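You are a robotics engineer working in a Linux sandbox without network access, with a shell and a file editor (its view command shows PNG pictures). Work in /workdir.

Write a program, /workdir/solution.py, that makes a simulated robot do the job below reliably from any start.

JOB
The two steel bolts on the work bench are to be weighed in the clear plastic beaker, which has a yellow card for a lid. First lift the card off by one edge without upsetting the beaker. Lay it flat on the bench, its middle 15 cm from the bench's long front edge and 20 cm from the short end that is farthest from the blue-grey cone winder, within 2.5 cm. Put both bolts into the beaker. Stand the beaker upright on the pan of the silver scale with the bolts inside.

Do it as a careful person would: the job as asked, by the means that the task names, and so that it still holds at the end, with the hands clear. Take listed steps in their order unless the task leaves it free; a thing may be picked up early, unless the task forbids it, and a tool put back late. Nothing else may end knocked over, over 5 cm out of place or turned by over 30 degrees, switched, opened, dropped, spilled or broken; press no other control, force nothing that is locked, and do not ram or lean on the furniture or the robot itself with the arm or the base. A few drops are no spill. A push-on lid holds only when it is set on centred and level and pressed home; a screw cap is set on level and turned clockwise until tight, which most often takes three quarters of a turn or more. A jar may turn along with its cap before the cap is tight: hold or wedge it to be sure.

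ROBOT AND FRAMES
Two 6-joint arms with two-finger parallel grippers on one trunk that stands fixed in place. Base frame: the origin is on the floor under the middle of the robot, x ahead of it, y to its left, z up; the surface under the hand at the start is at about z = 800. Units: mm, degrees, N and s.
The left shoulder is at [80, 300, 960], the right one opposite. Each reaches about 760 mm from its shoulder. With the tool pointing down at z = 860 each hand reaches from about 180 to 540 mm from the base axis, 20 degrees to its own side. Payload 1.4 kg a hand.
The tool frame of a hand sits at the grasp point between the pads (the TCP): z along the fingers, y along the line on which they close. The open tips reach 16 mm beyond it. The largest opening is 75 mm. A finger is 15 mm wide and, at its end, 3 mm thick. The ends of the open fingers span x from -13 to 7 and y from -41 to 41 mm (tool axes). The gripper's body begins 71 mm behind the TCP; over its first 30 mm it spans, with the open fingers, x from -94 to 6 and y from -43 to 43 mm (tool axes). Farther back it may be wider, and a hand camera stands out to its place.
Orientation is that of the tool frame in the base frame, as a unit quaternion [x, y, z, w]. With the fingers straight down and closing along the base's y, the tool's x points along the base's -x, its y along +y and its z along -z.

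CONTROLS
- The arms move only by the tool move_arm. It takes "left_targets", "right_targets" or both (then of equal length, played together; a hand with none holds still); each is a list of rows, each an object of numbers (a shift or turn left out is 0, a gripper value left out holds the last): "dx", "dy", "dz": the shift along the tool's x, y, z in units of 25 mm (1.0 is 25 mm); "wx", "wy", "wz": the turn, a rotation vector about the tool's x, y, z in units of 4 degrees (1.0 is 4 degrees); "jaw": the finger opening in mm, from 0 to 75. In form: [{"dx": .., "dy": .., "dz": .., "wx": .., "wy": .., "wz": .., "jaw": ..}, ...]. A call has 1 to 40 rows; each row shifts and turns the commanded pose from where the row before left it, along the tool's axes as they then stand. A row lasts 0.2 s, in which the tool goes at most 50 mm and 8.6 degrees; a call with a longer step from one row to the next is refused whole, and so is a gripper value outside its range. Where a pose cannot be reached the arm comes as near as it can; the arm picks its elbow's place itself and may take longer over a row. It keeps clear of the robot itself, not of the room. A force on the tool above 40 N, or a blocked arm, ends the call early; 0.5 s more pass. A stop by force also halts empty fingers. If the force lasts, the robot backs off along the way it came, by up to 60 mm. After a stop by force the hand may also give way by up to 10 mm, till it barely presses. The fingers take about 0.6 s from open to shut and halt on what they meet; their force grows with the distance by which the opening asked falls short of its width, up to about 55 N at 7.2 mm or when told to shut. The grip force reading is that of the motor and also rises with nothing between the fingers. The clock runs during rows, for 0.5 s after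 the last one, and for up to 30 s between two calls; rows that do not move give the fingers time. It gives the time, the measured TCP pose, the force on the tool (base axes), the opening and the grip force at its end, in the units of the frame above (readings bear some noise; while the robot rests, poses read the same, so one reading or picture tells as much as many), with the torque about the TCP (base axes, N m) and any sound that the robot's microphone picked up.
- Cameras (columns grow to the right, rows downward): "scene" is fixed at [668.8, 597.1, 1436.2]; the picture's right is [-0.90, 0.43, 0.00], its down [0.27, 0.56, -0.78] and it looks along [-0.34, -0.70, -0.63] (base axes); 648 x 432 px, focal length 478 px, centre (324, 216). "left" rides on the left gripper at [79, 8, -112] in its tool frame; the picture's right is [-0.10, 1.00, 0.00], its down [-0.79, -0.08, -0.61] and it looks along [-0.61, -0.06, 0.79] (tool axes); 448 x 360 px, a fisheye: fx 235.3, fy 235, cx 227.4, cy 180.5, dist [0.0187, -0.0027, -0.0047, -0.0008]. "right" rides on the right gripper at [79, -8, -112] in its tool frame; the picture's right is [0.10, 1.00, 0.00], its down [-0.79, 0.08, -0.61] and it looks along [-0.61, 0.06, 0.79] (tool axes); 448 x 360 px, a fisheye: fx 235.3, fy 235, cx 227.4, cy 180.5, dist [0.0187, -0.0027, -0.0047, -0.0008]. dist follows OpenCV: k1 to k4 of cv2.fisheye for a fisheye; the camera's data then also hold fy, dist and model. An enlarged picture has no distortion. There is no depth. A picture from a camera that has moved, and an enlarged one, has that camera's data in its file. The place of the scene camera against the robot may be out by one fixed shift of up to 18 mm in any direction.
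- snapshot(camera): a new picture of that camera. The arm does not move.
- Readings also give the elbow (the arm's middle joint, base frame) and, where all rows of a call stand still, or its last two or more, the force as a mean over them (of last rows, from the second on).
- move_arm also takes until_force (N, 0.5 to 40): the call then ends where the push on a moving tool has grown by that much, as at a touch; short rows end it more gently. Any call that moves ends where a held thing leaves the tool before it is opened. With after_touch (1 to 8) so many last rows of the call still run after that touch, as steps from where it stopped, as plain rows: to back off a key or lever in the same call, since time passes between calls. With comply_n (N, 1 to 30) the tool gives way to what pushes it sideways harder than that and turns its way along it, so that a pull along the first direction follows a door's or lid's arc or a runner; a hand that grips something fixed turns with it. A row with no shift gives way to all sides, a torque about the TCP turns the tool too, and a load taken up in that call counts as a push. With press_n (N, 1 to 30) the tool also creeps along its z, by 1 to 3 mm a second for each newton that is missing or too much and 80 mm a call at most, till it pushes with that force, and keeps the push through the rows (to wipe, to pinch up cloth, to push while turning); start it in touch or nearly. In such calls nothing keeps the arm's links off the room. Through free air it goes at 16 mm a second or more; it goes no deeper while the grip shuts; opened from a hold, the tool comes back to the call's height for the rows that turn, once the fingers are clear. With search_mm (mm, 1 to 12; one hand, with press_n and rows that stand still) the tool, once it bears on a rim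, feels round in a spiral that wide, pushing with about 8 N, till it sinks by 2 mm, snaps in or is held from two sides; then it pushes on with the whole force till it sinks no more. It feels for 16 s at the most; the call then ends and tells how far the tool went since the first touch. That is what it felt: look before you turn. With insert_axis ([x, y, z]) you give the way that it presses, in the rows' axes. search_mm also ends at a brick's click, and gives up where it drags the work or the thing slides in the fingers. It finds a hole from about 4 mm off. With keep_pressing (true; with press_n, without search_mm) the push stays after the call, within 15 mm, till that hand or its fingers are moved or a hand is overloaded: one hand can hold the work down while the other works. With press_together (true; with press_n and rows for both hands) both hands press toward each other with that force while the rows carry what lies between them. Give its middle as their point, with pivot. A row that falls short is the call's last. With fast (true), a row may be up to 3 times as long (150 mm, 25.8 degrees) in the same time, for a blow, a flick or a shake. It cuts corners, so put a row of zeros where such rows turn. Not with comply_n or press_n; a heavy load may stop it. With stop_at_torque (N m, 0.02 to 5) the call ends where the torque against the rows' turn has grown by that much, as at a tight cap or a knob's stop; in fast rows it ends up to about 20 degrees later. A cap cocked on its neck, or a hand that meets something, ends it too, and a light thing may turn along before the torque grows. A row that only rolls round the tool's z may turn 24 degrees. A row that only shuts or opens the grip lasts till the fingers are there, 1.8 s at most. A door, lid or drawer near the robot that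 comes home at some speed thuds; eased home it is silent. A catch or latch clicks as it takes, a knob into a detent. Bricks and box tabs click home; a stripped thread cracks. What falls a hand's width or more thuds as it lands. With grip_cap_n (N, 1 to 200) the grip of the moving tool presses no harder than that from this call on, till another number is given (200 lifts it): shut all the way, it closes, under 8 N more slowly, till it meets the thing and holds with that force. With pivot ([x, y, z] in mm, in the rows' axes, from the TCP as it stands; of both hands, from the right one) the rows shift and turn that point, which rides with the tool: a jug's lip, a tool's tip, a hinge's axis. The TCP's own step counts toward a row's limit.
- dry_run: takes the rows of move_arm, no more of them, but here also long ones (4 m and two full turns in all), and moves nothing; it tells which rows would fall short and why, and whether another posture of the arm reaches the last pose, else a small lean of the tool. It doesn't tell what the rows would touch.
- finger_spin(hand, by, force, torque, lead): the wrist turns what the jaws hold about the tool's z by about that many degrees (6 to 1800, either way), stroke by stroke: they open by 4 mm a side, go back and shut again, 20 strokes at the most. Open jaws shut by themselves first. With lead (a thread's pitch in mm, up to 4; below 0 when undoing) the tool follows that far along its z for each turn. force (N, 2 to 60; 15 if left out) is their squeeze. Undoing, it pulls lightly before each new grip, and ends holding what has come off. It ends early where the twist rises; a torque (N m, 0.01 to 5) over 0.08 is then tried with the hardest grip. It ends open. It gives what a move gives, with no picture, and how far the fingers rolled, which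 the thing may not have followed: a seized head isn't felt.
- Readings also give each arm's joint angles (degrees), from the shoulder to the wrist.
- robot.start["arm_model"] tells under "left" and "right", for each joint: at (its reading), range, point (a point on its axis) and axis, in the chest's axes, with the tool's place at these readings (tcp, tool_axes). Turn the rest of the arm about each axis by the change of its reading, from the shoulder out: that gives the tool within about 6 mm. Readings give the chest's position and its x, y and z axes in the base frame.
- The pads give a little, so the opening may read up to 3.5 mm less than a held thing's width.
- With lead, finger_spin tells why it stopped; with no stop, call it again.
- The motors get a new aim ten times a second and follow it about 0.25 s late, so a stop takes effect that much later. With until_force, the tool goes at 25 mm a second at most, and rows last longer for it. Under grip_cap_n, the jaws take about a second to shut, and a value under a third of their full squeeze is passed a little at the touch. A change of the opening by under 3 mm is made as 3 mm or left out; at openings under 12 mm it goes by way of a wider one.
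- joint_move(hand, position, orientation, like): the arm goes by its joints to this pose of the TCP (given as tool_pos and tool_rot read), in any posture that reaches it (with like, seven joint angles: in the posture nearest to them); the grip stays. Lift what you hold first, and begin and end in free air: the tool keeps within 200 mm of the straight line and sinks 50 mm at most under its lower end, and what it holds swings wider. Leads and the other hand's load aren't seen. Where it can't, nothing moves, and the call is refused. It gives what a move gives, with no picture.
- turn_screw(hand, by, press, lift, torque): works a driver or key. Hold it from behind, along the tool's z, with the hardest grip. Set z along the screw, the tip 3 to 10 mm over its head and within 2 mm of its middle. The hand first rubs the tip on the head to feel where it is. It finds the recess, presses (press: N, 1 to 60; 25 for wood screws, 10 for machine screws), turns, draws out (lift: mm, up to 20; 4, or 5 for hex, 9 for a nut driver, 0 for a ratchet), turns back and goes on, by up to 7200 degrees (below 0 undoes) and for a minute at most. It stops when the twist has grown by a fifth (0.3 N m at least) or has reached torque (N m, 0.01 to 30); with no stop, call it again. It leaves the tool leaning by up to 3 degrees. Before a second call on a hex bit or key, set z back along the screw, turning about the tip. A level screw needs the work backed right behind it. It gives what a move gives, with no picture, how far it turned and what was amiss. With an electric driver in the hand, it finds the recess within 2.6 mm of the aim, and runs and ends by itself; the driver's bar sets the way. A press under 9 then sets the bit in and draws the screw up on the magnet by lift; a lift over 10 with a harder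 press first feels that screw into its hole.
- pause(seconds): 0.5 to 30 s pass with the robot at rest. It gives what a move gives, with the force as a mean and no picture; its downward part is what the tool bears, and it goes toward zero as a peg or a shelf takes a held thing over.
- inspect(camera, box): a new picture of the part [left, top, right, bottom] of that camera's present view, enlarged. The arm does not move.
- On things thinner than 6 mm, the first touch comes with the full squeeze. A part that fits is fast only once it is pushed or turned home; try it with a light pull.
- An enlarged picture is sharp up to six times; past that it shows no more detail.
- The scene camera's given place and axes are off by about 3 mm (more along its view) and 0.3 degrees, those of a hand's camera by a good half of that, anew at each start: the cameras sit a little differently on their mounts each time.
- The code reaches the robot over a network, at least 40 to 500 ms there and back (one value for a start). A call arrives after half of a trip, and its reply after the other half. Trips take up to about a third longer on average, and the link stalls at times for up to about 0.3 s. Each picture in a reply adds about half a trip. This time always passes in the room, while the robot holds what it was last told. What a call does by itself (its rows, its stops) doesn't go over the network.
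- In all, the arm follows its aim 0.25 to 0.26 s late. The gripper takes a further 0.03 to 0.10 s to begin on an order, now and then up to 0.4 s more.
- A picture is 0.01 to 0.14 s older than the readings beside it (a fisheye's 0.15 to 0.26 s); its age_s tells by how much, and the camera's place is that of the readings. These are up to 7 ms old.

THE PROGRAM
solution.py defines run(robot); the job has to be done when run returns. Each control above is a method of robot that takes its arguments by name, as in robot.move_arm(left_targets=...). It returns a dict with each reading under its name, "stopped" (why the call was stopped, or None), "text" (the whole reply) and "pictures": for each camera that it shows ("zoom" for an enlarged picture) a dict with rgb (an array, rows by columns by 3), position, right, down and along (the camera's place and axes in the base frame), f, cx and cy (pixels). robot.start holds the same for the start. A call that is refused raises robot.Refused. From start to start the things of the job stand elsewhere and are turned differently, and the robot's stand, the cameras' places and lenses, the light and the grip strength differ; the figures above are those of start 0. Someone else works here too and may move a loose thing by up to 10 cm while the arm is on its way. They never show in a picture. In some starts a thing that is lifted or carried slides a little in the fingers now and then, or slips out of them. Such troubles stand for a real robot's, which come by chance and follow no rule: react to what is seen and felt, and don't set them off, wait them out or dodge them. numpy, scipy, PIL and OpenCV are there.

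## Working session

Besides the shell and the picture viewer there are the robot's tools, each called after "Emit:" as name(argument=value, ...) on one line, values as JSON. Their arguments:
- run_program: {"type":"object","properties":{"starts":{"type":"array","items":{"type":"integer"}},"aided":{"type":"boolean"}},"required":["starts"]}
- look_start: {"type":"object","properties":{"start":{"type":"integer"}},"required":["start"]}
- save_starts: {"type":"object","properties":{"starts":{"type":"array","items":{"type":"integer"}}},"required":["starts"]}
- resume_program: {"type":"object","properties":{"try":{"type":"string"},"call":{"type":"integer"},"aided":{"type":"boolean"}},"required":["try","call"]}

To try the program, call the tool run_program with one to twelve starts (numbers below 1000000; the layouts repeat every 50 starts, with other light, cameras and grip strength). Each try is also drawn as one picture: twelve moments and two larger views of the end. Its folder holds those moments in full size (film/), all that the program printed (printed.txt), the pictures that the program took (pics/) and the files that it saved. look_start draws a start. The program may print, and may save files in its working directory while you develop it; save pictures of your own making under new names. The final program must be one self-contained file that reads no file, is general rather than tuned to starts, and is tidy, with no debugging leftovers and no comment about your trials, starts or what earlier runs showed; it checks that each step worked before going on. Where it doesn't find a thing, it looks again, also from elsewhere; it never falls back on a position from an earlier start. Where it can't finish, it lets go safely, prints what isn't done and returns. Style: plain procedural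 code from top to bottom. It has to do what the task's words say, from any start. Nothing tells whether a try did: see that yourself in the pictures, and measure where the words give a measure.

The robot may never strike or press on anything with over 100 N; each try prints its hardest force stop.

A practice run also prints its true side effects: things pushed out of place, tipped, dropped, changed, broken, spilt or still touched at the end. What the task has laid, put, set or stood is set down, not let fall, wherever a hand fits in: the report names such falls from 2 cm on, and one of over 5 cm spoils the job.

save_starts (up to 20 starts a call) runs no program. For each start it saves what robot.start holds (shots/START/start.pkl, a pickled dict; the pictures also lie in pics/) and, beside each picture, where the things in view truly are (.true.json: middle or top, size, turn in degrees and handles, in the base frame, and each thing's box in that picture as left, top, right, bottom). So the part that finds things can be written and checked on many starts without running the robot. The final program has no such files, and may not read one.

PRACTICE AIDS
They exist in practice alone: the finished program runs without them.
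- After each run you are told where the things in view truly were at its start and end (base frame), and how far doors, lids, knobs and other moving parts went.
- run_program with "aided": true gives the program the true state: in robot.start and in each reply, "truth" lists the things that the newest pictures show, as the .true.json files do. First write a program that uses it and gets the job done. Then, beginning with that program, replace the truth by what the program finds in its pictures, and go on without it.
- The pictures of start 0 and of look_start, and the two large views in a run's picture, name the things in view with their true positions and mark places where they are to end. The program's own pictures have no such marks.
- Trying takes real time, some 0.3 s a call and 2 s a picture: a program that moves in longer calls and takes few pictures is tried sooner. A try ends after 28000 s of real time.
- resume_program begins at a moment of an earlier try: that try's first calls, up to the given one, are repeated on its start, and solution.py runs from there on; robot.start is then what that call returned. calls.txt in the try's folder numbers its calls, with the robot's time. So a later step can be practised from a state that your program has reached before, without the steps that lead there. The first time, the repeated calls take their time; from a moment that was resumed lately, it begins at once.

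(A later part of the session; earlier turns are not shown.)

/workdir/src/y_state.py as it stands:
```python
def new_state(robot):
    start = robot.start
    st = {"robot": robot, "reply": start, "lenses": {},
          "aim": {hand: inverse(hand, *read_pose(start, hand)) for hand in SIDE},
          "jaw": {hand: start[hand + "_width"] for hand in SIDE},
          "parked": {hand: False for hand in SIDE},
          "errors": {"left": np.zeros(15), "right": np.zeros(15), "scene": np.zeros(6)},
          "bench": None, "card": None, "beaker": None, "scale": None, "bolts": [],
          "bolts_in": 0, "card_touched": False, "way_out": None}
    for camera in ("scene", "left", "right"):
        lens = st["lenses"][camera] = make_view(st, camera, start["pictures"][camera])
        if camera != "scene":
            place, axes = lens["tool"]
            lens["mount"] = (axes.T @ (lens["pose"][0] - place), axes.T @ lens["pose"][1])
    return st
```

```bash
cd /workdir; ls; cat mk.sh; wc -l src/*; cat src/a_head.py src/b_arm.py
```

```text
b1.py
b2.py
b3.py
c1.py
cal.pkl
e1.py
e2.py
e3.py
e4.py
e5.py
e6.py
e7.py
f1.py
f2.py
geo.py
kin.py
ld.py
mk.sh
mont.py
mot.py
nt.py
p1.py
p2.py
p3.py
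p4.py
pics
plot.py
runs
s1.py
s2.py
s3.py
shots
solution.py
src
start0
tab.py
v
x1.py
x2.py
cd /workdir/src; cat [a-h]_*.py y_state.py $1 dev.py > ../solution.py
   53 src/a_head.py
  299 src/b_arm.py
  155 src/c_cam.py
  212 src/d_card.py
   41 src/dev.py
  116 src/e_shapes.py
  135 src/f_afind.py
  110 src/f_cardwork.py
  102 src/g_plan.py
    7 src/t1.py
   95 src/t2.py
   95 src/t3.py
   18 src/t4.py
   17 src/y_state.py
 1455 total
"""Weigh two bolts in a beaker: card off and laid down, bolts in, beaker onto the scale.

All places are in the base frame, in mm and degrees. `st` is the one dict that holds the
robot, its last readings, the calibration and where the things were last seen.
"""
import itertools

import cv2
import numpy as np
from scipy import ndimage
from scipy.optimize import least_squares
from scipy.spatial.transform import Rotation

# The things of the job.
BENCH_Z = 800.0
CARD_HALF = np.array([63.5, 38.0])
CARD_THICK = 2.0
CARD_GOAL = np.array([150.0, 200.0])  # from the front edge and from the right short end
BEAKER_HEIGHT = 85.3
RIM_RADIUS = 34.3
FOOT_RADIUS = 28.5
RIM_Z = BENCH_Z + BEAKER_HEIGHT
BOLT_COUNT = 2
BOLT_LENGTH = 26.0
HEAD_HEIGHT = 6.4
HEAD_CORNER = 9.7
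SHANK_RADIUS = 5.0
SCALE_HALF = np.array([110.0, 85.0])
SCALE_Z = BENCH_Z + 18.0
PAN_OFFSET = 18.0  # from the scale's middle, away from its display

# The arms.
SIDE = {"left": 1.0, "right": -1.0}
UPPER_ARM, FOREARM, FOREARM_BEND, WRIST_LINK = 264.0, 252.2, 13.76, 74.0
WRIST_TO_TCP = np.array([44.0, 0.0, 166.4])
JOINT_LOW = np.array([-140.0, -88.0, 26.0, -88.0, -88.0, -118.0])
JOINT_HIGH = np.array([140.0, 118.0, 175.0, 88.0, 88.0, 118.0])
HOME_JOINTS = np.array([0.0, 26.8, 93.2, 60.0, 0.0, 0.0])
JOINT_FRICTION = np.array([0.17, 0.62, 0.38, 0.3, 0.27, 0.2])  # by which a joint trails its aim
WRIST_SAG = 0.0025  # degrees for each mm of lever that the hand's weight has on a wrist joint
SHOULDER_PLAY = 0.14
TRUNK_CORNER = np.array([140.0, 850.0])  # x and z of the front top edge of the arms' beam
UP = np.array([0.0, 0.0, 1.0])

# A finger in slices: tool z, the x of its slanted edge, its thickness.
FINGER = np.array([[16, -3, 3], [0, -18, 5.5], [-15, -32, 8], [-35, -53, 16],
                   [-45, -70, 21], [-55, -94, 27], [-72, -94, 30]], float)
FINGER_STRAIGHT_X = 7.0
FINGER_END = np.array([2.0, 0.0, 16.0])
BOLT_JAW = 30.0
FINGERTIP = np.array([5.4, 1.7, 15.0])  # the corner that the hand's camera sees; y from the pad


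# ---------------------------------------------------------------- geometry

def rot_x(angle):
    c, s = np.cos(np.radians(angle)), np.sin(np.radians(angle))
    return np.array([[1, 0, 0], [0, c, -s], [0, s, c]])


def rot_y(angle):
    c, s = np.cos(np.radians(angle)), np.sin(np.radians(angle))
    return np.array([[c, 0, s], [0, 1, 0], [-s, 0, c]])


def rot_z(angle):
    c, s = np.cos(np.radians(angle)), np.sin(np.radians(angle))
    return np.array([[c, -s, 0], [s, c, 0], [0, 0, 1]])


def rot_vector(degrees):
    return Rotation.from_rotvec(np.radians(degrees)).as_matrix()


def turn_between(first, second):
    """The rotation vector, in the first frame's axes, that turns it into the second."""
    return np.degrees(Rotation.from_matrix(first.T @ second).as_rotvec())


def at_height(point, z):
    return np.array([point[0], point[1], z], float)


def flat_distance(a, b):
    return np.linalg.norm(np.asarray(a)[..., :2] - np.asarray(b)[..., :2], axis=-1)


def outside_rectangle(points, middle, yaw, half, corner=0.0):
    """Signed distance of points from the outline of a level rectangle with round corners."""
    local = np.abs((points[..., :2] - middle[:2]) @ rot_z(yaw)[:2, :2]) - (half - corner)
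    return np.linalg.norm(np.maximum(local, 0), axis=-1) + np.minimum(local.max(-1), 0) - corner


def tool_axes(heading, tilt, roll=0.0):
    """A tool that points down, tilted out toward the heading, then rolled about its z."""
    return rot_z(heading) @ rot_y(180 - tilt) @ rot_z(roll)


def raised(pose, rise):
    return pose[0] + UP * rise, pose[1]


# ---------------------------------------------------------------- the arms

def shoulder(hand):
    return np.array([60.0, 300.0 * SIDE[hand], 960.0])


def heading_to(hand, point):
    dx, dy = np.asarray(point)[:2] - shoulder(hand)[:2]
    return np.degrees(np.arctan2(dy, dx))


def forward(hand, q):
    """The tool's place and axes at these joint angles, and the elbow's and wrist's places."""
    turn = rot_z(q[0])
    elbow = shoulder(hand) + turn @ ([20, 0, 0] + rot_y(q[1])[:, 2] * UPPER_ARM)
    knuckle = elbow + turn @ rot_y(q[1] + q[2] - FOREARM_BEND)[:, 2] * FOREARM
    link = turn @ rot_y(q[1] + q[2] + q[3])
    wrist = knuckle + link[:, 2] * WRIST_LINK
    axes = link @ rot_x(q[4]) @ rot_z(q[5])
    return wrist + axes @ WRIST_TO_TCP, axes, (elbow, knuckle, wrist, link)


def inverse(hand, place, axes):
    """The joint angles for a tool pose; out of reach, the elbow comes out straight."""
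    wrist = place - axes @ WRIST_TO_TCP - shoulder(hand)
    heading = np.degrees(np.arctan2(wrist[1], wrist[0]))
    local = rot_z(-heading) @ axes
    pitch = np.degrees(np.arctan2(local[0, 2], local[2, 2])) % 360
    yaw = -np.degrees(np.arcsin(np.clip(local[1, 2], -1, 1)))
    rest = (rot_y(pitch) @ rot_x(yaw)).T @ local
    out = np.hypot(wrist[0], wrist[1]) - 20 - WRIST_LINK * np.sin(np.radians(pitch))
    rise = wrist[2] - WRIST_LINK * np.cos(np.radians(pitch))
    bend = np.arccos(np.clip((out ** 2 + rise ** 2 - UPPER_ARM ** 2 - FOREARM ** 2)
                             / (2 * UPPER_ARM * FOREARM), -1, 1))
    lean = np.degrees(np.arctan2(out, rise)
                      - np.arctan2(FOREARM * np.sin(bend), UPPER_ARM + FOREARM * np.cos(bend)))
    elbow = np.degrees(bend) + FOREARM_BEND
    return np.array([heading, lean, elbow, pitch - lean - elbow, yaw,
                     np.degrees(np.arctan2(rest[1, 0], rest[0, 0]))])


def true_pose(hand, q, errors, lag=0.0):
    """Where the tool truly is at these motor angles.

    errors: six joint offsets, then a shift; the offsets' shift at the home pose is taken out.
    """
    place, axes, (_, knuckle, wrist, link) = forward(hand, q)
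    weight = place + axes @ [-40, 0, -110]
    bent = q + errors[:6]
    bent[0] += SHOULDER_PLAY * lag
    bent[3] += WRIST_SAG * np.cross(UP, weight - knuckle) @ link[:, 1]
    bent[4] += WRIST_SAG * np.cross(UP, weight - wrist) @ link[:, 0]
    place, axes, _ = forward(hand, bent)
    at_home = forward(hand, HOME_JOINTS + errors[:6])[0] - forward(hand, HOME_JOINTS)[0]
    return place - at_home + errors[6:9], axes


def motor_angles(st, hand, place, axes):
    """The motor angles that truly bring the tool to this pose."""
    errors = st["errors"][hand]
    at_home = forward(hand, HOME_JOINTS + errors[:6])[0] - forward(hand, HOME_JOINTS)[0]
    wanted = inverse(hand, place + at_home - errors[6:9], axes)
    q = wanted - errors[:6]
    got = true_pose(hand, q, errors)
    return q + wanted - inverse(hand, got[0] + at_home - errors[6:9], got[1])


def reach_room(st, hand, poses):
    """The least room, in degrees, to the joints' ends; 2 mm to the robot itself count as one."""
    room = np.inf
    for pose in poses:
        q = motor_angles(st, hand, *pose)
        _, _, (_, knuckle, wrist, _) = forward(hand, q)
        points = hand_cloud(*pose, 75)
        to_trunk = min(np.linalg.norm(np.maximum(part[:, ::2] - TRUNK_CORNER, 0), axis=1).min() - radius
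                       for part, radius in ((points, 14), (np.array([knuckle, wrist]), 66)))
        to_other_arm = (points[:, 1] * SIDE[hand]).min() + 255
        room = min(room, (q - JOINT_LOW).min(), (JOINT_HIGH - q).min(), 75 + SIDE[hand] * q[0],
                   to_trunk / 2, to_other_arm / 2)
    return room


def read_pose(reply, hand):
    return (np.array(reply[hand + "_tool_pos"], float),
            Rotation.from_quat(reply[hand + "_tool_rot"]).as_matrix())


def read_joints(st, hand):
    """The motor angles, and to which side the first joint trails its aim (-1 to 1)."""
    a, side = st["reply"][hand + "_joint angles"], SIDE[hand]
    q = np.array([-side * a[0], a[1], a[3], a[4], side * (90 - a[5]), -side * a[6]])
    fine = inverse(hand, *read_pose(st["reply"], hand))
    q = fine if np.abs(fine - q).max() < 1.5 else q
    return q, np.tanh((q[0] - st["aim"][hand][0]) / 0.1)


def tool_pose(st, hand):
    q, lag = read_joints(st, hand)
    return true_pose(hand, q, st["errors"][hand], lag)


def finger_points(jaw):
    """Points on the outer faces and edges of both fingers, in the tool frame."""
    points = []
    for z in np.arange(16.0, -73.0, -4.0):
        edge, thick = (np.interp(-z, -FINGER[:, 0], FINGER[:, k]) for k in (1, 2))
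        for x in np.linspace(edge, FINGER_STRAIGHT_X, 2 + int(-edge / 25)):
            points += [[x, side * (jaw / 2 + thick), z] for side in (-1, 1)]
    return np.array(points)


def hand_points(jaw):
    """Points on the fingers, the rails, the motor and the camera, in the tool frame."""
    rails = itertools.product((-94, -60, -25, 7), (-47, 0, 47), (-72, -97))
    motor = itertools.product((-76, -44, -12), (-30, 0, 30), (-125, -160))
    camera = itertools.product((30, 72, 104), (-24, 24), (-106, -140))
    return np.vstack([finger_points(jaw), list(rails), list(motor), list(camera)])


HAND_POINTS = {jaw: hand_points(jaw) for jaw in range(0, 80, 5)}


def hand_cloud(place, axes, jaw):
    return place + HAND_POINTS[int(5 * round(jaw / 5))] @ axes.T


def gap_to_things(points, things):
    """The least distance from points to things given as upright cylinders (x, y, radius, top)."""
    gap = np.inf
    for x, y, radius, top in things:
        gap = min(gap, np.maximum(flat_distance(points, (x, y)) - radius, points[:, 2] - top).min())
    return gap


def arm_gap(st, hand, pose, jaw, things):
    """How far the hand and wrist stay from the things and from the scale."""
    _, _, (elbow, knuckle, wrist, _) = forward(hand, motor_angles(st, hand, *pose))
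    joints = np.array([wrist, knuckle, (knuckle + elbow) / 2])
    points = hand_cloud(*pose, jaw)
    gap = min(gap_to_things(points, things), gap_to_things(joints, things) - 48,
              joints[:, 2].min() - 48 - BENCH_Z)
    if st["scale"] is not None:
        beside = outside_rectangle(points, st["scale"], st["scale"][2], SCALE_HALF)
        gap = min(gap, np.maximum(beside, points[:, 2] - SCALE_Z - 3).min())
    return gap


# ---------------------------------------------------------------- motion

class Interrupted(Exception):
    """A step cannot go on: a move ended early, or a check did not hold."""


def play(st, hand, joint_path, jaw=None, **options):
    """Aims the arm at each of these motor angles in turn."""
    place, axes, _ = forward(hand, st["aim"][hand])
    rows = []
    for q in joint_path:
        next_place, next_axes, _ = forward(hand, q)
        shift, turn = axes.T @ (next_place - place), turn_between(axes, next_axes)
        parts = int(max(np.linalg.norm(shift) / 48, np.linalg.norm(turn) / 8.4)) + 1
        for part in range(parts):
            values = np.r_[rot_vector(turn * part / parts).T @ shift / 25, turn / 4] / parts
            rows.append(dict(zip(("dx", "dy", "dz", "wx", "wy", "wz"), values.tolist())))
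        place, axes = next_place, next_axes
    if jaw is not None:
        st["jaw"][hand] = rows[0]["jaw"] = float(jaw)
    st["parked"][hand] = False
    for first in range(0, len(rows), 40):
        reply = st["robot"].move_arm(**{hand + "_targets": rows[first:first + 40]}, **options)
        st["reply"] = reply
        if reply["stopped"] or "out of reach" in reply["text"]:
            st["aim"][hand] = read_joints(st, hand)[0]
            raise Interrupted(reply["stopped"] or "a pose was out of reach")
    st["aim"][hand] = np.array(joint_path[-1])


def straight_poses(start, end, step, turn_step=6.0):
    turn = turn_between(start[1], end[1])
    count = int(max(np.linalg.norm(end[0] - start[0]) / step, np.linalg.norm(turn) / turn_step)) + 1
    return [(start[0] + (end[0] - start[0]) * t, start[1] @ rot_vector(turn * t))
            for t in np.arange(1, count + 1) / count]


def follow(st, hand, poses):
    """Moves through true tool poses; each joint's aim leads by its friction, the way it turns."""
    q, lag = read_joints(st, hand)
    lead = np.clip(st["aim"][hand] - q, -2.2 * JOINT_FRICTION, 2.2 * JOINT_FRICTION)
    slack = np.eye(6)[0] * SHOULDER_PLAY
    q, path = q + slack * lag, []
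    for pose in poses:
        wanted = motor_angles(st, hand, *pose)
        lead += (np.sign(wanted - q) * JOINT_FRICTION - lead) * (1 - np.exp(-np.abs(wanted - q) / 0.6))
        path.append(wanted + lead + slack * np.tanh(lead[0] / 0.1))
        q = wanted
    play(st, hand, path)


def settle(st, hand, pose, within):
    """Works off what the joints' friction has left between the tool and a pose."""
    for _ in range(7):
        if np.linalg.norm(tool_pose(st, hand)[0] - pose[0]) < within:
            return
        follow(st, hand, [pose])


def move_line(st, hand, pose, step=15.0, within=np.inf):
    """A straight move, in rows of this step, corrected till the tool is that near."""
    follow(st, hand, straight_poses(tool_pose(st, hand), pose, step))
    settle(st, hand, pose, within)


def travel(st, hand, pose, floor=RIM_Z + 20, jaw=None, step=30.0):
    """A long move by the joints, with the whole hand over the floor height on the way."""
    opening = max(st["jaw"][hand], jaw or 0.0)
    start, end = st["aim"][hand], motor_angles(st, hand, *pose)
    count = int(np.abs(end - start).max() / 2) + 2
    poses = [true_pose(hand, start + (end - start) * t, st["errors"][hand])
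             for t in np.linspace(0, 1, count)]
    lifted = [raised(p, max(0.0, floor - hand_cloud(*p, opening)[:, 2].min())) for p in poses]
    corners = [poses[0]] + lifted + [poses[-1]]
    fine = [p for a, b in zip(corners, corners[1:]) for p in straight_poses(a, b, 5.0, 1.5)]
    path, last = [], poses[0]
    for p in fine[:-1]:
        if np.linalg.norm(p[0] - last[0]) > step - 5 or np.linalg.norm(turn_between(last[1], p[1])) > 6:
            path.append(np.clip(motor_angles(st, hand, *p), JOINT_LOW, JOINT_HIGH))
            last = p
    play(st, hand, path + [end], jaw)


def set_jaw(st, hand, jaw, force=None):
    """Opens or shuts the fingers, waits for them and returns the opening."""
    options = {} if force is None else {"grip_cap_n": force}
    play(st, hand, [st["aim"][hand]] * (8 if force else 3), jaw, **options)
    return st["reply"][hand + "_width"]


def park(st, but=None):
    """Draws the hands up and back, out of the scene camera's and the working hand's way."""
    for hand in SIDE:
        if hand != but and not st["parked"][hand]:
            travel(st, hand, (np.array([265.0, 340.0 * SIDE[hand], 975.0]), tool_axes(0, 0)),
                   RIM_Z + 25, step=45.0)
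            st["parked"][hand] = True


def nearest_hands(place):
    return sorted(SIDE, key=lambda hand: flat_distance(place, shoulder(hand)))
```

```bash
cd /workdir; cat src/c_cam.py src/d_card.py
```

```text
# ---------------------------------------------------------------- cameras

def camera_pose(st, view, errors=None):
    """The camera's true place and axes (columns: right, down, along) for a picture."""
    errors = st["errors"][view["camera"]] if errors is None else errors
    place = np.asarray(view["position"], float)
    axes = np.array([view["right"], view["down"], view["along"]], float).T
    if view["camera"] == "scene":
        return place + errors[:3], rot_vector(errors[3:]) @ axes
    read_place, read_axes, _ = forward(view["camera"], view["joints"])
    tool_place, tool = true_pose(view["camera"], view["joints"], errors, view["lag"])
    return (tool_place + tool @ (read_axes.T @ (place - read_place) + errors[9:12]),
            tool @ rot_vector(errors[12:15]) @ read_axes.T @ axes)


def make_view(st, camera, picture):
    view = dict(picture, camera=camera, zoomed=picture["f"] > 1.3 * st["lenses"].get(camera, picture)["f"])
    if camera != "scene":
        view["joints"], view["lag"] = read_joints(st, camera)
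        view["jaw"], view["tool"] = st["reply"][camera + "_width"], tool_pose(st, camera)
    view["grey"] = view["rgb"].astype(np.float32).mean(-1)
    view["pose"] = camera_pose(st, view)
    return view


def look(st, camera):
    """A whole picture, taken once the arms are at rest."""
    st["reply"] = st["robot"].pause(seconds=0.5)
    return make_view(st, camera, st["robot"].snapshot(camera=camera)["pictures"][camera])


def look_closely(st, camera, point, radius):
    """An enlarged picture of the ball round a point, or None if that is out of view."""
    st["reply"] = st["robot"].pause(seconds=0.5)
    lens = st["lenses"][camera]
    if camera == "scene":
        pose = camera_pose(st, lens)
    else:
        tool_place, tool = tool_pose(st, camera)
        pose = (tool_place + tool @ lens["mount"][0], tool @ lens["mount"][1])
    middle = project(lens, point, pose)
    if not in_picture(lens, middle, 4):
        return None
    size = np.array(lens["rgb"].shape[1::-1], float)
    half = lens["f"] * radius / np.linalg.norm(point - pose[0]) * np.ones(2)
    half = np.minimum(half * (size / size[1] if camera == "scene" else 1), size / 2 - 1)
    middle = np.clip(middle, half, size - half - 1)
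    box = [int(round(v)) for v in np.r_[middle - half, middle + half]]
    return make_view(st, camera, st["robot"].inspect(camera=camera, box=box)["pictures"]["zoom"])


def lens_stretch(view, angle):
    return 1 + sum(k * angle ** (2 * n + 2) for n, k in enumerate(view["dist"]))


def project(view, points, pose=None):
    """The pixels at which points show."""
    place, axes = pose or view["pose"]
    local = (np.asarray(points, float) - place) @ axes
    if view.get("model") == "fisheye":
        off_axis = np.hypot(local[..., 0], local[..., 1]) + 1e-9
        angle = np.minimum(np.arctan2(off_axis, local[..., 2]), 1.5)
        scale = angle * lens_stretch(view, angle) / off_axis
    else:
        scale = 1 / np.maximum(local[..., 2], 1e-3)
    focal = [view["f"], view.get("fy", view["f"])]
    return local[..., :2] * scale[..., None] * focal + [view["cx"] - 0.5, view["cy"] - 0.5]


def pixel_rays(view, pixels):
    """Unit rays through pixels, in the camera's axes."""
    focal = [view["f"], view.get("fy", view["f"])]
    flat = (np.asarray(pixels, float) - [view["cx"] - 0.5, view["cy"] - 0.5]) / focal
    radius = np.linalg.norm(flat, axis=-1, keepdims=True) + 1e-9
    angle = np.arctan(radius)
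    if view.get("model") == "fisheye":
        for _ in range(6):
            angle = radius / lens_stretch(view, angle)
    return np.concatenate([flat / radius * np.sin(angle), np.cos(angle)], -1)


def on_plane(pose, rays, z):
    """Where a camera's rays meet the level plane at height z."""
    rays = rays @ pose[1].T
    return pose[0] + rays * ((z - pose[0][2]) / np.minimum(rays[..., 2:], -1e-3))


def in_picture(view, pixels, border):
    height, width = view["rgb"].shape[:2]
    inside = ((pixels >= border) & (pixels <= [width - 1 - border, height - 1 - border])).all(-1)
    if view.get("model") == "fisheye":
        inside &= flat_distance(pixels, (view["cx"], view["cy"])) < view["f"]
    return inside


def sample(image, pixels):
    return ndimage.map_coordinates(image, [pixels[..., 1], pixels[..., 0]], order=1, mode="nearest")


def own_hand_mask(view, margin=4):
    """The pixels of a hand's picture that its own gripper covers."""
    mask = np.zeros(view["grey"].shape, np.uint8)
    if view["camera"] != "scene":
        place, axes = view["tool"]
        for side in (-1, 1):
            for pair in zip(FINGER, FINGER[1:]):
                corners = [[x, side * (view["jaw"] / 2 + y), z] for z, edge, thick in pair
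                           for x in (edge, FINGER_STRAIGHT_X) for y in (0, thick)]
                pixels = np.clip(project(view, place + np.array(corners) @ axes.T), -5000, 5000)
                cv2.fillConvexPoly(mask, cv2.convexHull(pixels.round().astype(np.int32)), 1)
        body = np.array(list(itertools.product((-94, 7), (-47, 0, 47), (-62, -112))), float)
        pixels = np.clip(project(view, place + body @ axes.T), -5000, 5000)
        cv2.fillConvexPoly(mask, cv2.convexHull(pixels.round().astype(np.int32)), 1)
    return cv2.dilate(mask, np.ones((2 * margin + 1,) * 2, np.uint8)) > 0


def viewing_pose(st, hand, target, radius, roll, floor=RIM_Z + 35, distance=190.0):
    """A tool pose from which the hand's camera looks down on a place, clear of its fingers."""
    mount_place, mount = st["lenses"][hand]["mount"]
    best = (np.inf, None)
    for tilt, swing, away, aside in itertools.product(
            (10, 25, 40, 55), (-25, 0, 25), distance * np.array([1, 1.2, 1.45, 1.8]), (-0.4, 0, 0.4)):
        axes = tool_axes(heading_to(hand, target) + swing, tilt, roll)
        sight = axes @ mount @ [aside, -0.12 - radius / away, 1.0]
        sight /= np.linalg.norm(sight)
        place = target - sight * away - axes @ mount_place
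        cost = away / -min(sight[2], -0.01) + 40 * abs(aside) + abs(swing)
        if (cost < best[0] and hand_cloud(place, axes, 75)[:, 2].min() > floor
                and reach_room(st, hand, [(place, axes)]) > 6):
            best = (cost, (place, axes))
    return best[1]


def vantage_points(st, last_seen=None):
    """Yields the scene camera, then the hands' cameras, each once it has gone to look somewhere.

    The hands look at where the thing was last seen, then along the bench before the robot.
    """
    park(st)
    yield "scene"
    looks = [] if last_seen is None else [(last_seen[:3], hand) for hand in nearest_hands(last_seen)]
    for y, x in itertools.product((-70, -230, 70, 230), (360, 520)):
        looks.append((np.array([x, y, BENCH_Z]), nearest_hands((x, y))[0]))
    for target, hand in looks:
        pose = viewing_pose(st, hand, target, 70.0, 0, distance=210.0)
        if pose is not None:
            park(st, but=hand)
            travel(st, hand, pose, RIM_Z + 35, step=45.0)
            yield hand


def in_work_area(places):
    return (places[..., 0] > 180) & (np.minimum(*(flat_distance(places, shoulder(hand)) for hand in SIDE)) < 760)


# ---------------------------------------------------------------- seeing the card and the bench

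def yellow_patches(view):
    """The yellow patches of a picture, largest first, and its yellowness."""
    red, green, blue = np.moveaxis(view["rgb"].astype(np.float32), -1, 0)
    yellowness = np.minimum(red, green) - blue
    mask = (yellowness > np.maximum(55, 0.4 * green)) & (green > 0.76 * red)
    mask = cv2.morphologyEx(mask.astype(np.uint8), cv2.MORPH_CLOSE, np.ones((3, 3), np.uint8))
    count, labels, stats, _ = cv2.connectedComponentsWithStats(mask)
    order = sorted(range(1, count), key=lambda k: -stats[k, cv2.CC_STAT_AREA])
    return [labels == k for k in order[:4] if stats[k, cv2.CC_STAT_AREA] > 150], yellowness


def card_outline(view, near=None):
    """Pixels on the card's own edges: not where the picture ends or the robot hides it."""
    patches, yellowness = yellow_patches(view)
    if near is not None:
        patches = [patch for patch in patches if flat_distance(near, on_plane(
            view["pose"], pixel_rays(view, np.argwhere(patch)[::7, ::-1]), near[2])).min() < 110]
    if not patches:
        return np.zeros((0, 2))
    patch = ndimage.binary_fill_holes(patches[0])
    ring = ndimage.binary_dilation(patch, iterations=6) & ~ndimage.binary_dilation(patch, iterations=4)
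    full, empty = np.median(yellowness[patch]), np.median(yellowness[ring])
    image = np.where(ndimage.binary_erosion(patch, iterations=2), full, yellowness)
    image = (image * ndimage.binary_dilation(patch, iterations=3)).astype(np.float32)
    fine = cv2.resize(image, None, fx=4, fy=4, interpolation=cv2.INTER_LINEAR) > (full + empty) / 2
    contour = max(cv2.findContours(fine.astype(np.uint8), cv2.RETR_EXTERNAL,
                                   cv2.CHAIN_APPROX_NONE)[0], key=len)[:, 0]
    pixels = (contour[::len(contour) // 160 + 1] + 0.5) / 4 - 0.5
    darkest = cv2.erode(view["rgb"].max(-1), np.ones((9, 9), np.uint8))
    return pixels[in_picture(view, pixels, 4) & (sample(darkest, pixels) > 75)]


def card_misfit(pose, rays, card):
    """How far, in mm, rays pass outside the outline of a level card (x, y, z of its foot, yaw)."""
    return np.minimum(*(outside_rectangle(on_plane(pose, rays, card[2] + rise), card, card[3], CARD_HALF)
                        for rise in (0.0, CARD_THICK)))


def fit_card(view, pixels, z, free_height=False):
    """The level card (x, y, z, yaw) that fits an outline best, and the share of it that fits."""
    if len(pixels) < 40:
        return None, 0.0
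    rays = pixel_rays(view, pixels)

    def fit_from(card, hold):
        return least_squares(lambda c: np.r_[card_misfit(view["pose"], rays, c), (c[2] - z) * hold],
                             card, loss="soft_l1", f_scale=0.5)

    (x, y), _, yaw = cv2.minAreaRect(on_plane(view["pose"], rays, z)[:, :2].astype(np.float32))
    fit = min((fit_from([x, y, z, yaw + turn], 100) for turn in (0, 90)), key=lambda result: result.cost)
    if free_height:
        fit = fit_from(fit.x, 0.01)
    return fit.x, float(np.mean(np.abs(fit.fun) < 2.0))


def find_card(st):
    """The card (x, y, z, yaw) with its height left free, a close picture and its outline there."""
    for camera in vantage_points(st, st["card"]):
        whole = look(st, camera)
        for patch in yellow_patches(whole)[0]:
            ray = pixel_rays(whole, np.argwhere(patch).mean(0)[::-1])
            middle = on_plane(whole["pose"], ray, (BENCH_Z + RIM_Z) / 2)
            view = look_closely(st, camera, middle, 100.0) if in_work_area(middle) else None
            if view is None:
                continue
            pixels = card_outline(view)
            card, share = fit_card(view, pixels, RIM_Z, free_height=True)
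            if share > 0.7 and BENCH_Z - 35 < card[2] < RIM_Z + 35:
                return card, view, pixels
    raise Interrupted("the card was not found")


def bench_edge_line(bench, edge, along, inward=0.0):
    """Points along the front edge (0) or the right end (1); bench is its corner's x, y and yaw."""
    along, inward = np.broadcast_arrays(along, inward)
    local = np.stack([inward, along] if edge == 0 else [along, inward], -1)
    flat = bench[:2] + local @ rot_z(bench[2])[:2, :2].T
    return np.concatenate([flat, np.full(flat.shape[:-1] + (1,), BENCH_Z)], -1)


def guess_bench(views):
    """The bench's near right corner, from where bright top meets dark floor along a long line."""
    def best_line(bench, edge, along, offsets):
        scores = np.zeros(len(offsets))
        for view in views:
            inner, outer = (project(view, bench_edge_line(bench, edge, along, offsets[:, None] + d))
                            for d in (6, -6))
            seen = in_picture(view, inner, 2) & in_picture(view, outer, 2)
            step = sample(view["grey"], inner) - sample(view["grey"], outer)
            scores += (np.clip(step, -60, 60) * seen).sum(1)
        scores = ndimage.uniform_filter1d(scores, 5)
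        return scores.max(), offsets[scores.argmax()]

    _, front, yaw = max(best_line(np.array([0, 0, yaw]), 0, np.arange(-300, 300, 10.0),
                                  np.arange(150, 500, 2.0)) + (yaw,) for yaw in range(-10, 11, 2))
    bench = np.r_[rot_z(yaw)[:2, 0] * front, yaw]
    _, end = best_line(bench, 1, np.arange(10, 400, 10.0), np.arange(-650, -220, 2.0))
    return np.r_[bench_edge_line(bench, 0, end)[:2], yaw]


def bench_edge_pixels(view, bench, edge, reach):
    """Pixels on one edge of the bench, sought this many pixels to each side of where it should be."""
    along = np.arange(15.0, 900.0 if edge == 0 else 450.0, 12.0)
    middle, ahead, inner = (project(view, bench_edge_line(bench, edge, along + a, b))
                            for a, b in ((0, 0), (1, 0), (0, 2)))
    normal = (ahead - middle)[:, ::-1] * [-1, 1]
    normal *= np.sign(((inner - middle) * normal).sum(1, keepdims=True))
    normal /= np.linalg.norm(normal, axis=1, keepdims=True) + 1e-9
    steps = np.arange(-reach - 4, reach + 4.1, 0.5)
    pixels = middle[:, None] + steps[:, None] * normal[:, None]
    profiles = sample(cv2.GaussianBlur(view["grey"], (0, 0), 0.6), pixels)
    top = np.percentile(view["grey"], 85)
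    found = []
    for k in np.flatnonzero(in_picture(view, pixels, 2).all(1)):
        slope = np.gradient(profiles[k]).clip(0)
        j = 8 + slope[8:-8].argmax()
        dark, bright = profiles[k, j - 7], profiles[k, j + 7]
        if bright > 0.72 * top and 0.24 * top < dark < bright - 0.2 * top:
            window = slice(j - 5, j + 6)
            found.append(middle[k] + normal[k] * np.average(steps[window], weights=slope[window]))
    return np.array(found).reshape(-1, 2)


def fingertip_pixels(view):
    """(side, pixel) for each open fingertip that stands out against something bright."""
    place, axes = view["tool"]
    found = []
    for side in (-1, 1):
        tip = (FINGERTIP + [0, view["jaw"] / 2, 0]) * [1, side, 1]
        left, top = project(view, place + axes @ tip).astype(int) - [12, 12]
        window = cv2.resize(view["grey"][top:top + 32, left:left + 24], None, fx=6, fy=6,
                            interpolation=cv2.INTER_CUBIC)
        finger, behind = np.percentile(window, 3), np.median(window[:30])
        labels, _ = ndimage.label(window < (finger + behind) / 2)
        if behind - finger > 90 and labels[-1].any():
            rows, columns = np.nonzero(labels == np.bincount(labels[-1][labels[-1] > 0]).argmax())
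            end = columns[rows < rows.min() + 12]
            if 12 < rows.min() < 140 and np.ptp(end) < 48:
                found.append((side, np.array([end.mean() + 0.5, rows.min()]) / 6 - 0.5 + [left, top]))
    return found


# ---------------------------------------------------------------- calibration

def adjust(st, views, card, bench):
    """Fits the arms' and cameras' errors, the card and the bench to the marks seen in the views."""
    arm_spread = np.r_[[0.25] * 3, [3.0] * 3, [1.0] * 3, [2.5] * 3, [0.2] * 3]
    spread = np.r_[arm_spread, arm_spread, [12.0] * 3, [0.3] * 3, 50, 50, 0.5, 20, 50, 50, 5]
    usual = np.r_[np.zeros(36), card[:2], RIM_Z, card[3], bench]
    parts = {"left": slice(0, 15), "right": slice(15, 30), "scene": slice(30, 36)}

    def misfit(values):
        card, bench = values[36:40], values[40:]
        out = [(values - usual) / spread]
        for view in views:
            errors = values[parts[view["camera"]]]
            pose = camera_pose(st, view, errors)
            sharpness = min(view["f"], 900.0) / np.linalg.norm(card[:3] - pose[0])
            out.append(0.4 * sharpness * card_misfit(pose, view["card_rays"], card))
            for edge, rays in enumerate(view["edge_rays"]):
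                normal = np.cross(*(bench_edge_line(bench, edge, np.array([0.0, 500.0])) - pose[0]))
                out.append(0.6 * view["f"] * rays @ pose[1].T @ normal / np.linalg.norm(normal))
            for side, pixel in view["tips"]:
                place, axes = true_pose(view["camera"], view["joints"], errors, view["lag"])
                tip = (FINGERTIP + [0, view["jaw"] / 2, 0]) * [1, side, 1]
                out.append(project(view, place + axes @ tip, pose) - pixel)
        return np.concatenate(out)

    start = np.r_[st["errors"]["left"], st["errors"]["right"], st["errors"]["scene"], usual[36:]]
    fit = least_squares(misfit, start, x_scale=spread, loss="soft_l1", max_nfev=25)
    st["errors"] = {camera: fit.x[part] for camera, part in parts.items()}
    for view in views:
        view["pose"] = camera_pose(st, view)
    return fit.x[36:40], fit.x[40:], float(np.median(np.abs(fit.fun[len(start):])))


def calibrate(st):
    """Both hands look at the card and the bench's edges, to learn where they truly are."""
    card, close_view, outline = find_card(st)
    card = fit_card(close_view, outline, RIM_Z)[0] if close_view["camera"] != "scene" else card
    st["errors"]["scene"][2] += RIM_Z - card[2]
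    card[2] = RIM_Z
    park(st)
    views = [close_view, look(st, "scene")]
    for hand, roll in itertools.product(SIDE, (-65, 0, 65)):
        pose = viewing_pose(st, hand, card[:3], 55.0, roll)
        if pose is not None:
            park(st, but=hand)
            travel(st, hand, pose, RIM_Z + 35, jaw=75, step=45.0)
            views.append(look(st, hand))
    _, view, pixels = find_card(st)
    if flat_distance(fit_card(view, pixels, RIM_Z)[0], card) > 3.0:
        raise Interrupted("the card was moved")
    for view in views:
        view["pose"] = camera_pose(st, view)
        pixels = outline if view is close_view else card_outline(view, card[:3])
        view["card_rays"], view["edge_rays"] = pixel_rays(view, pixels), []
        view["tips"] = fingertip_pixels(view) if view.get("model") == "fisheye" else []
    card, _, _ = adjust(st, views, card, np.zeros(3))
    bench = guess_bench(views[1:])
    for reach in (8, 3):
        for view in views[1:]:
            view["edge_rays"] = [pixel_rays(view, bench_edge_pixels(view, bench, edge, reach))
                                 for edge in (0, 1)]
        card, bench, misfit = adjust(st, views, card, bench)
    st["card"], st["bench"], st["beaker"] = card, bench, at_height(card, BENCH_Z)
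    seen = [sum(len(view["edge_rays"][edge]) for view in views[1:]) for edge in (0, 1)]
    return misfit < 0.5 and min(seen) >= 8
```

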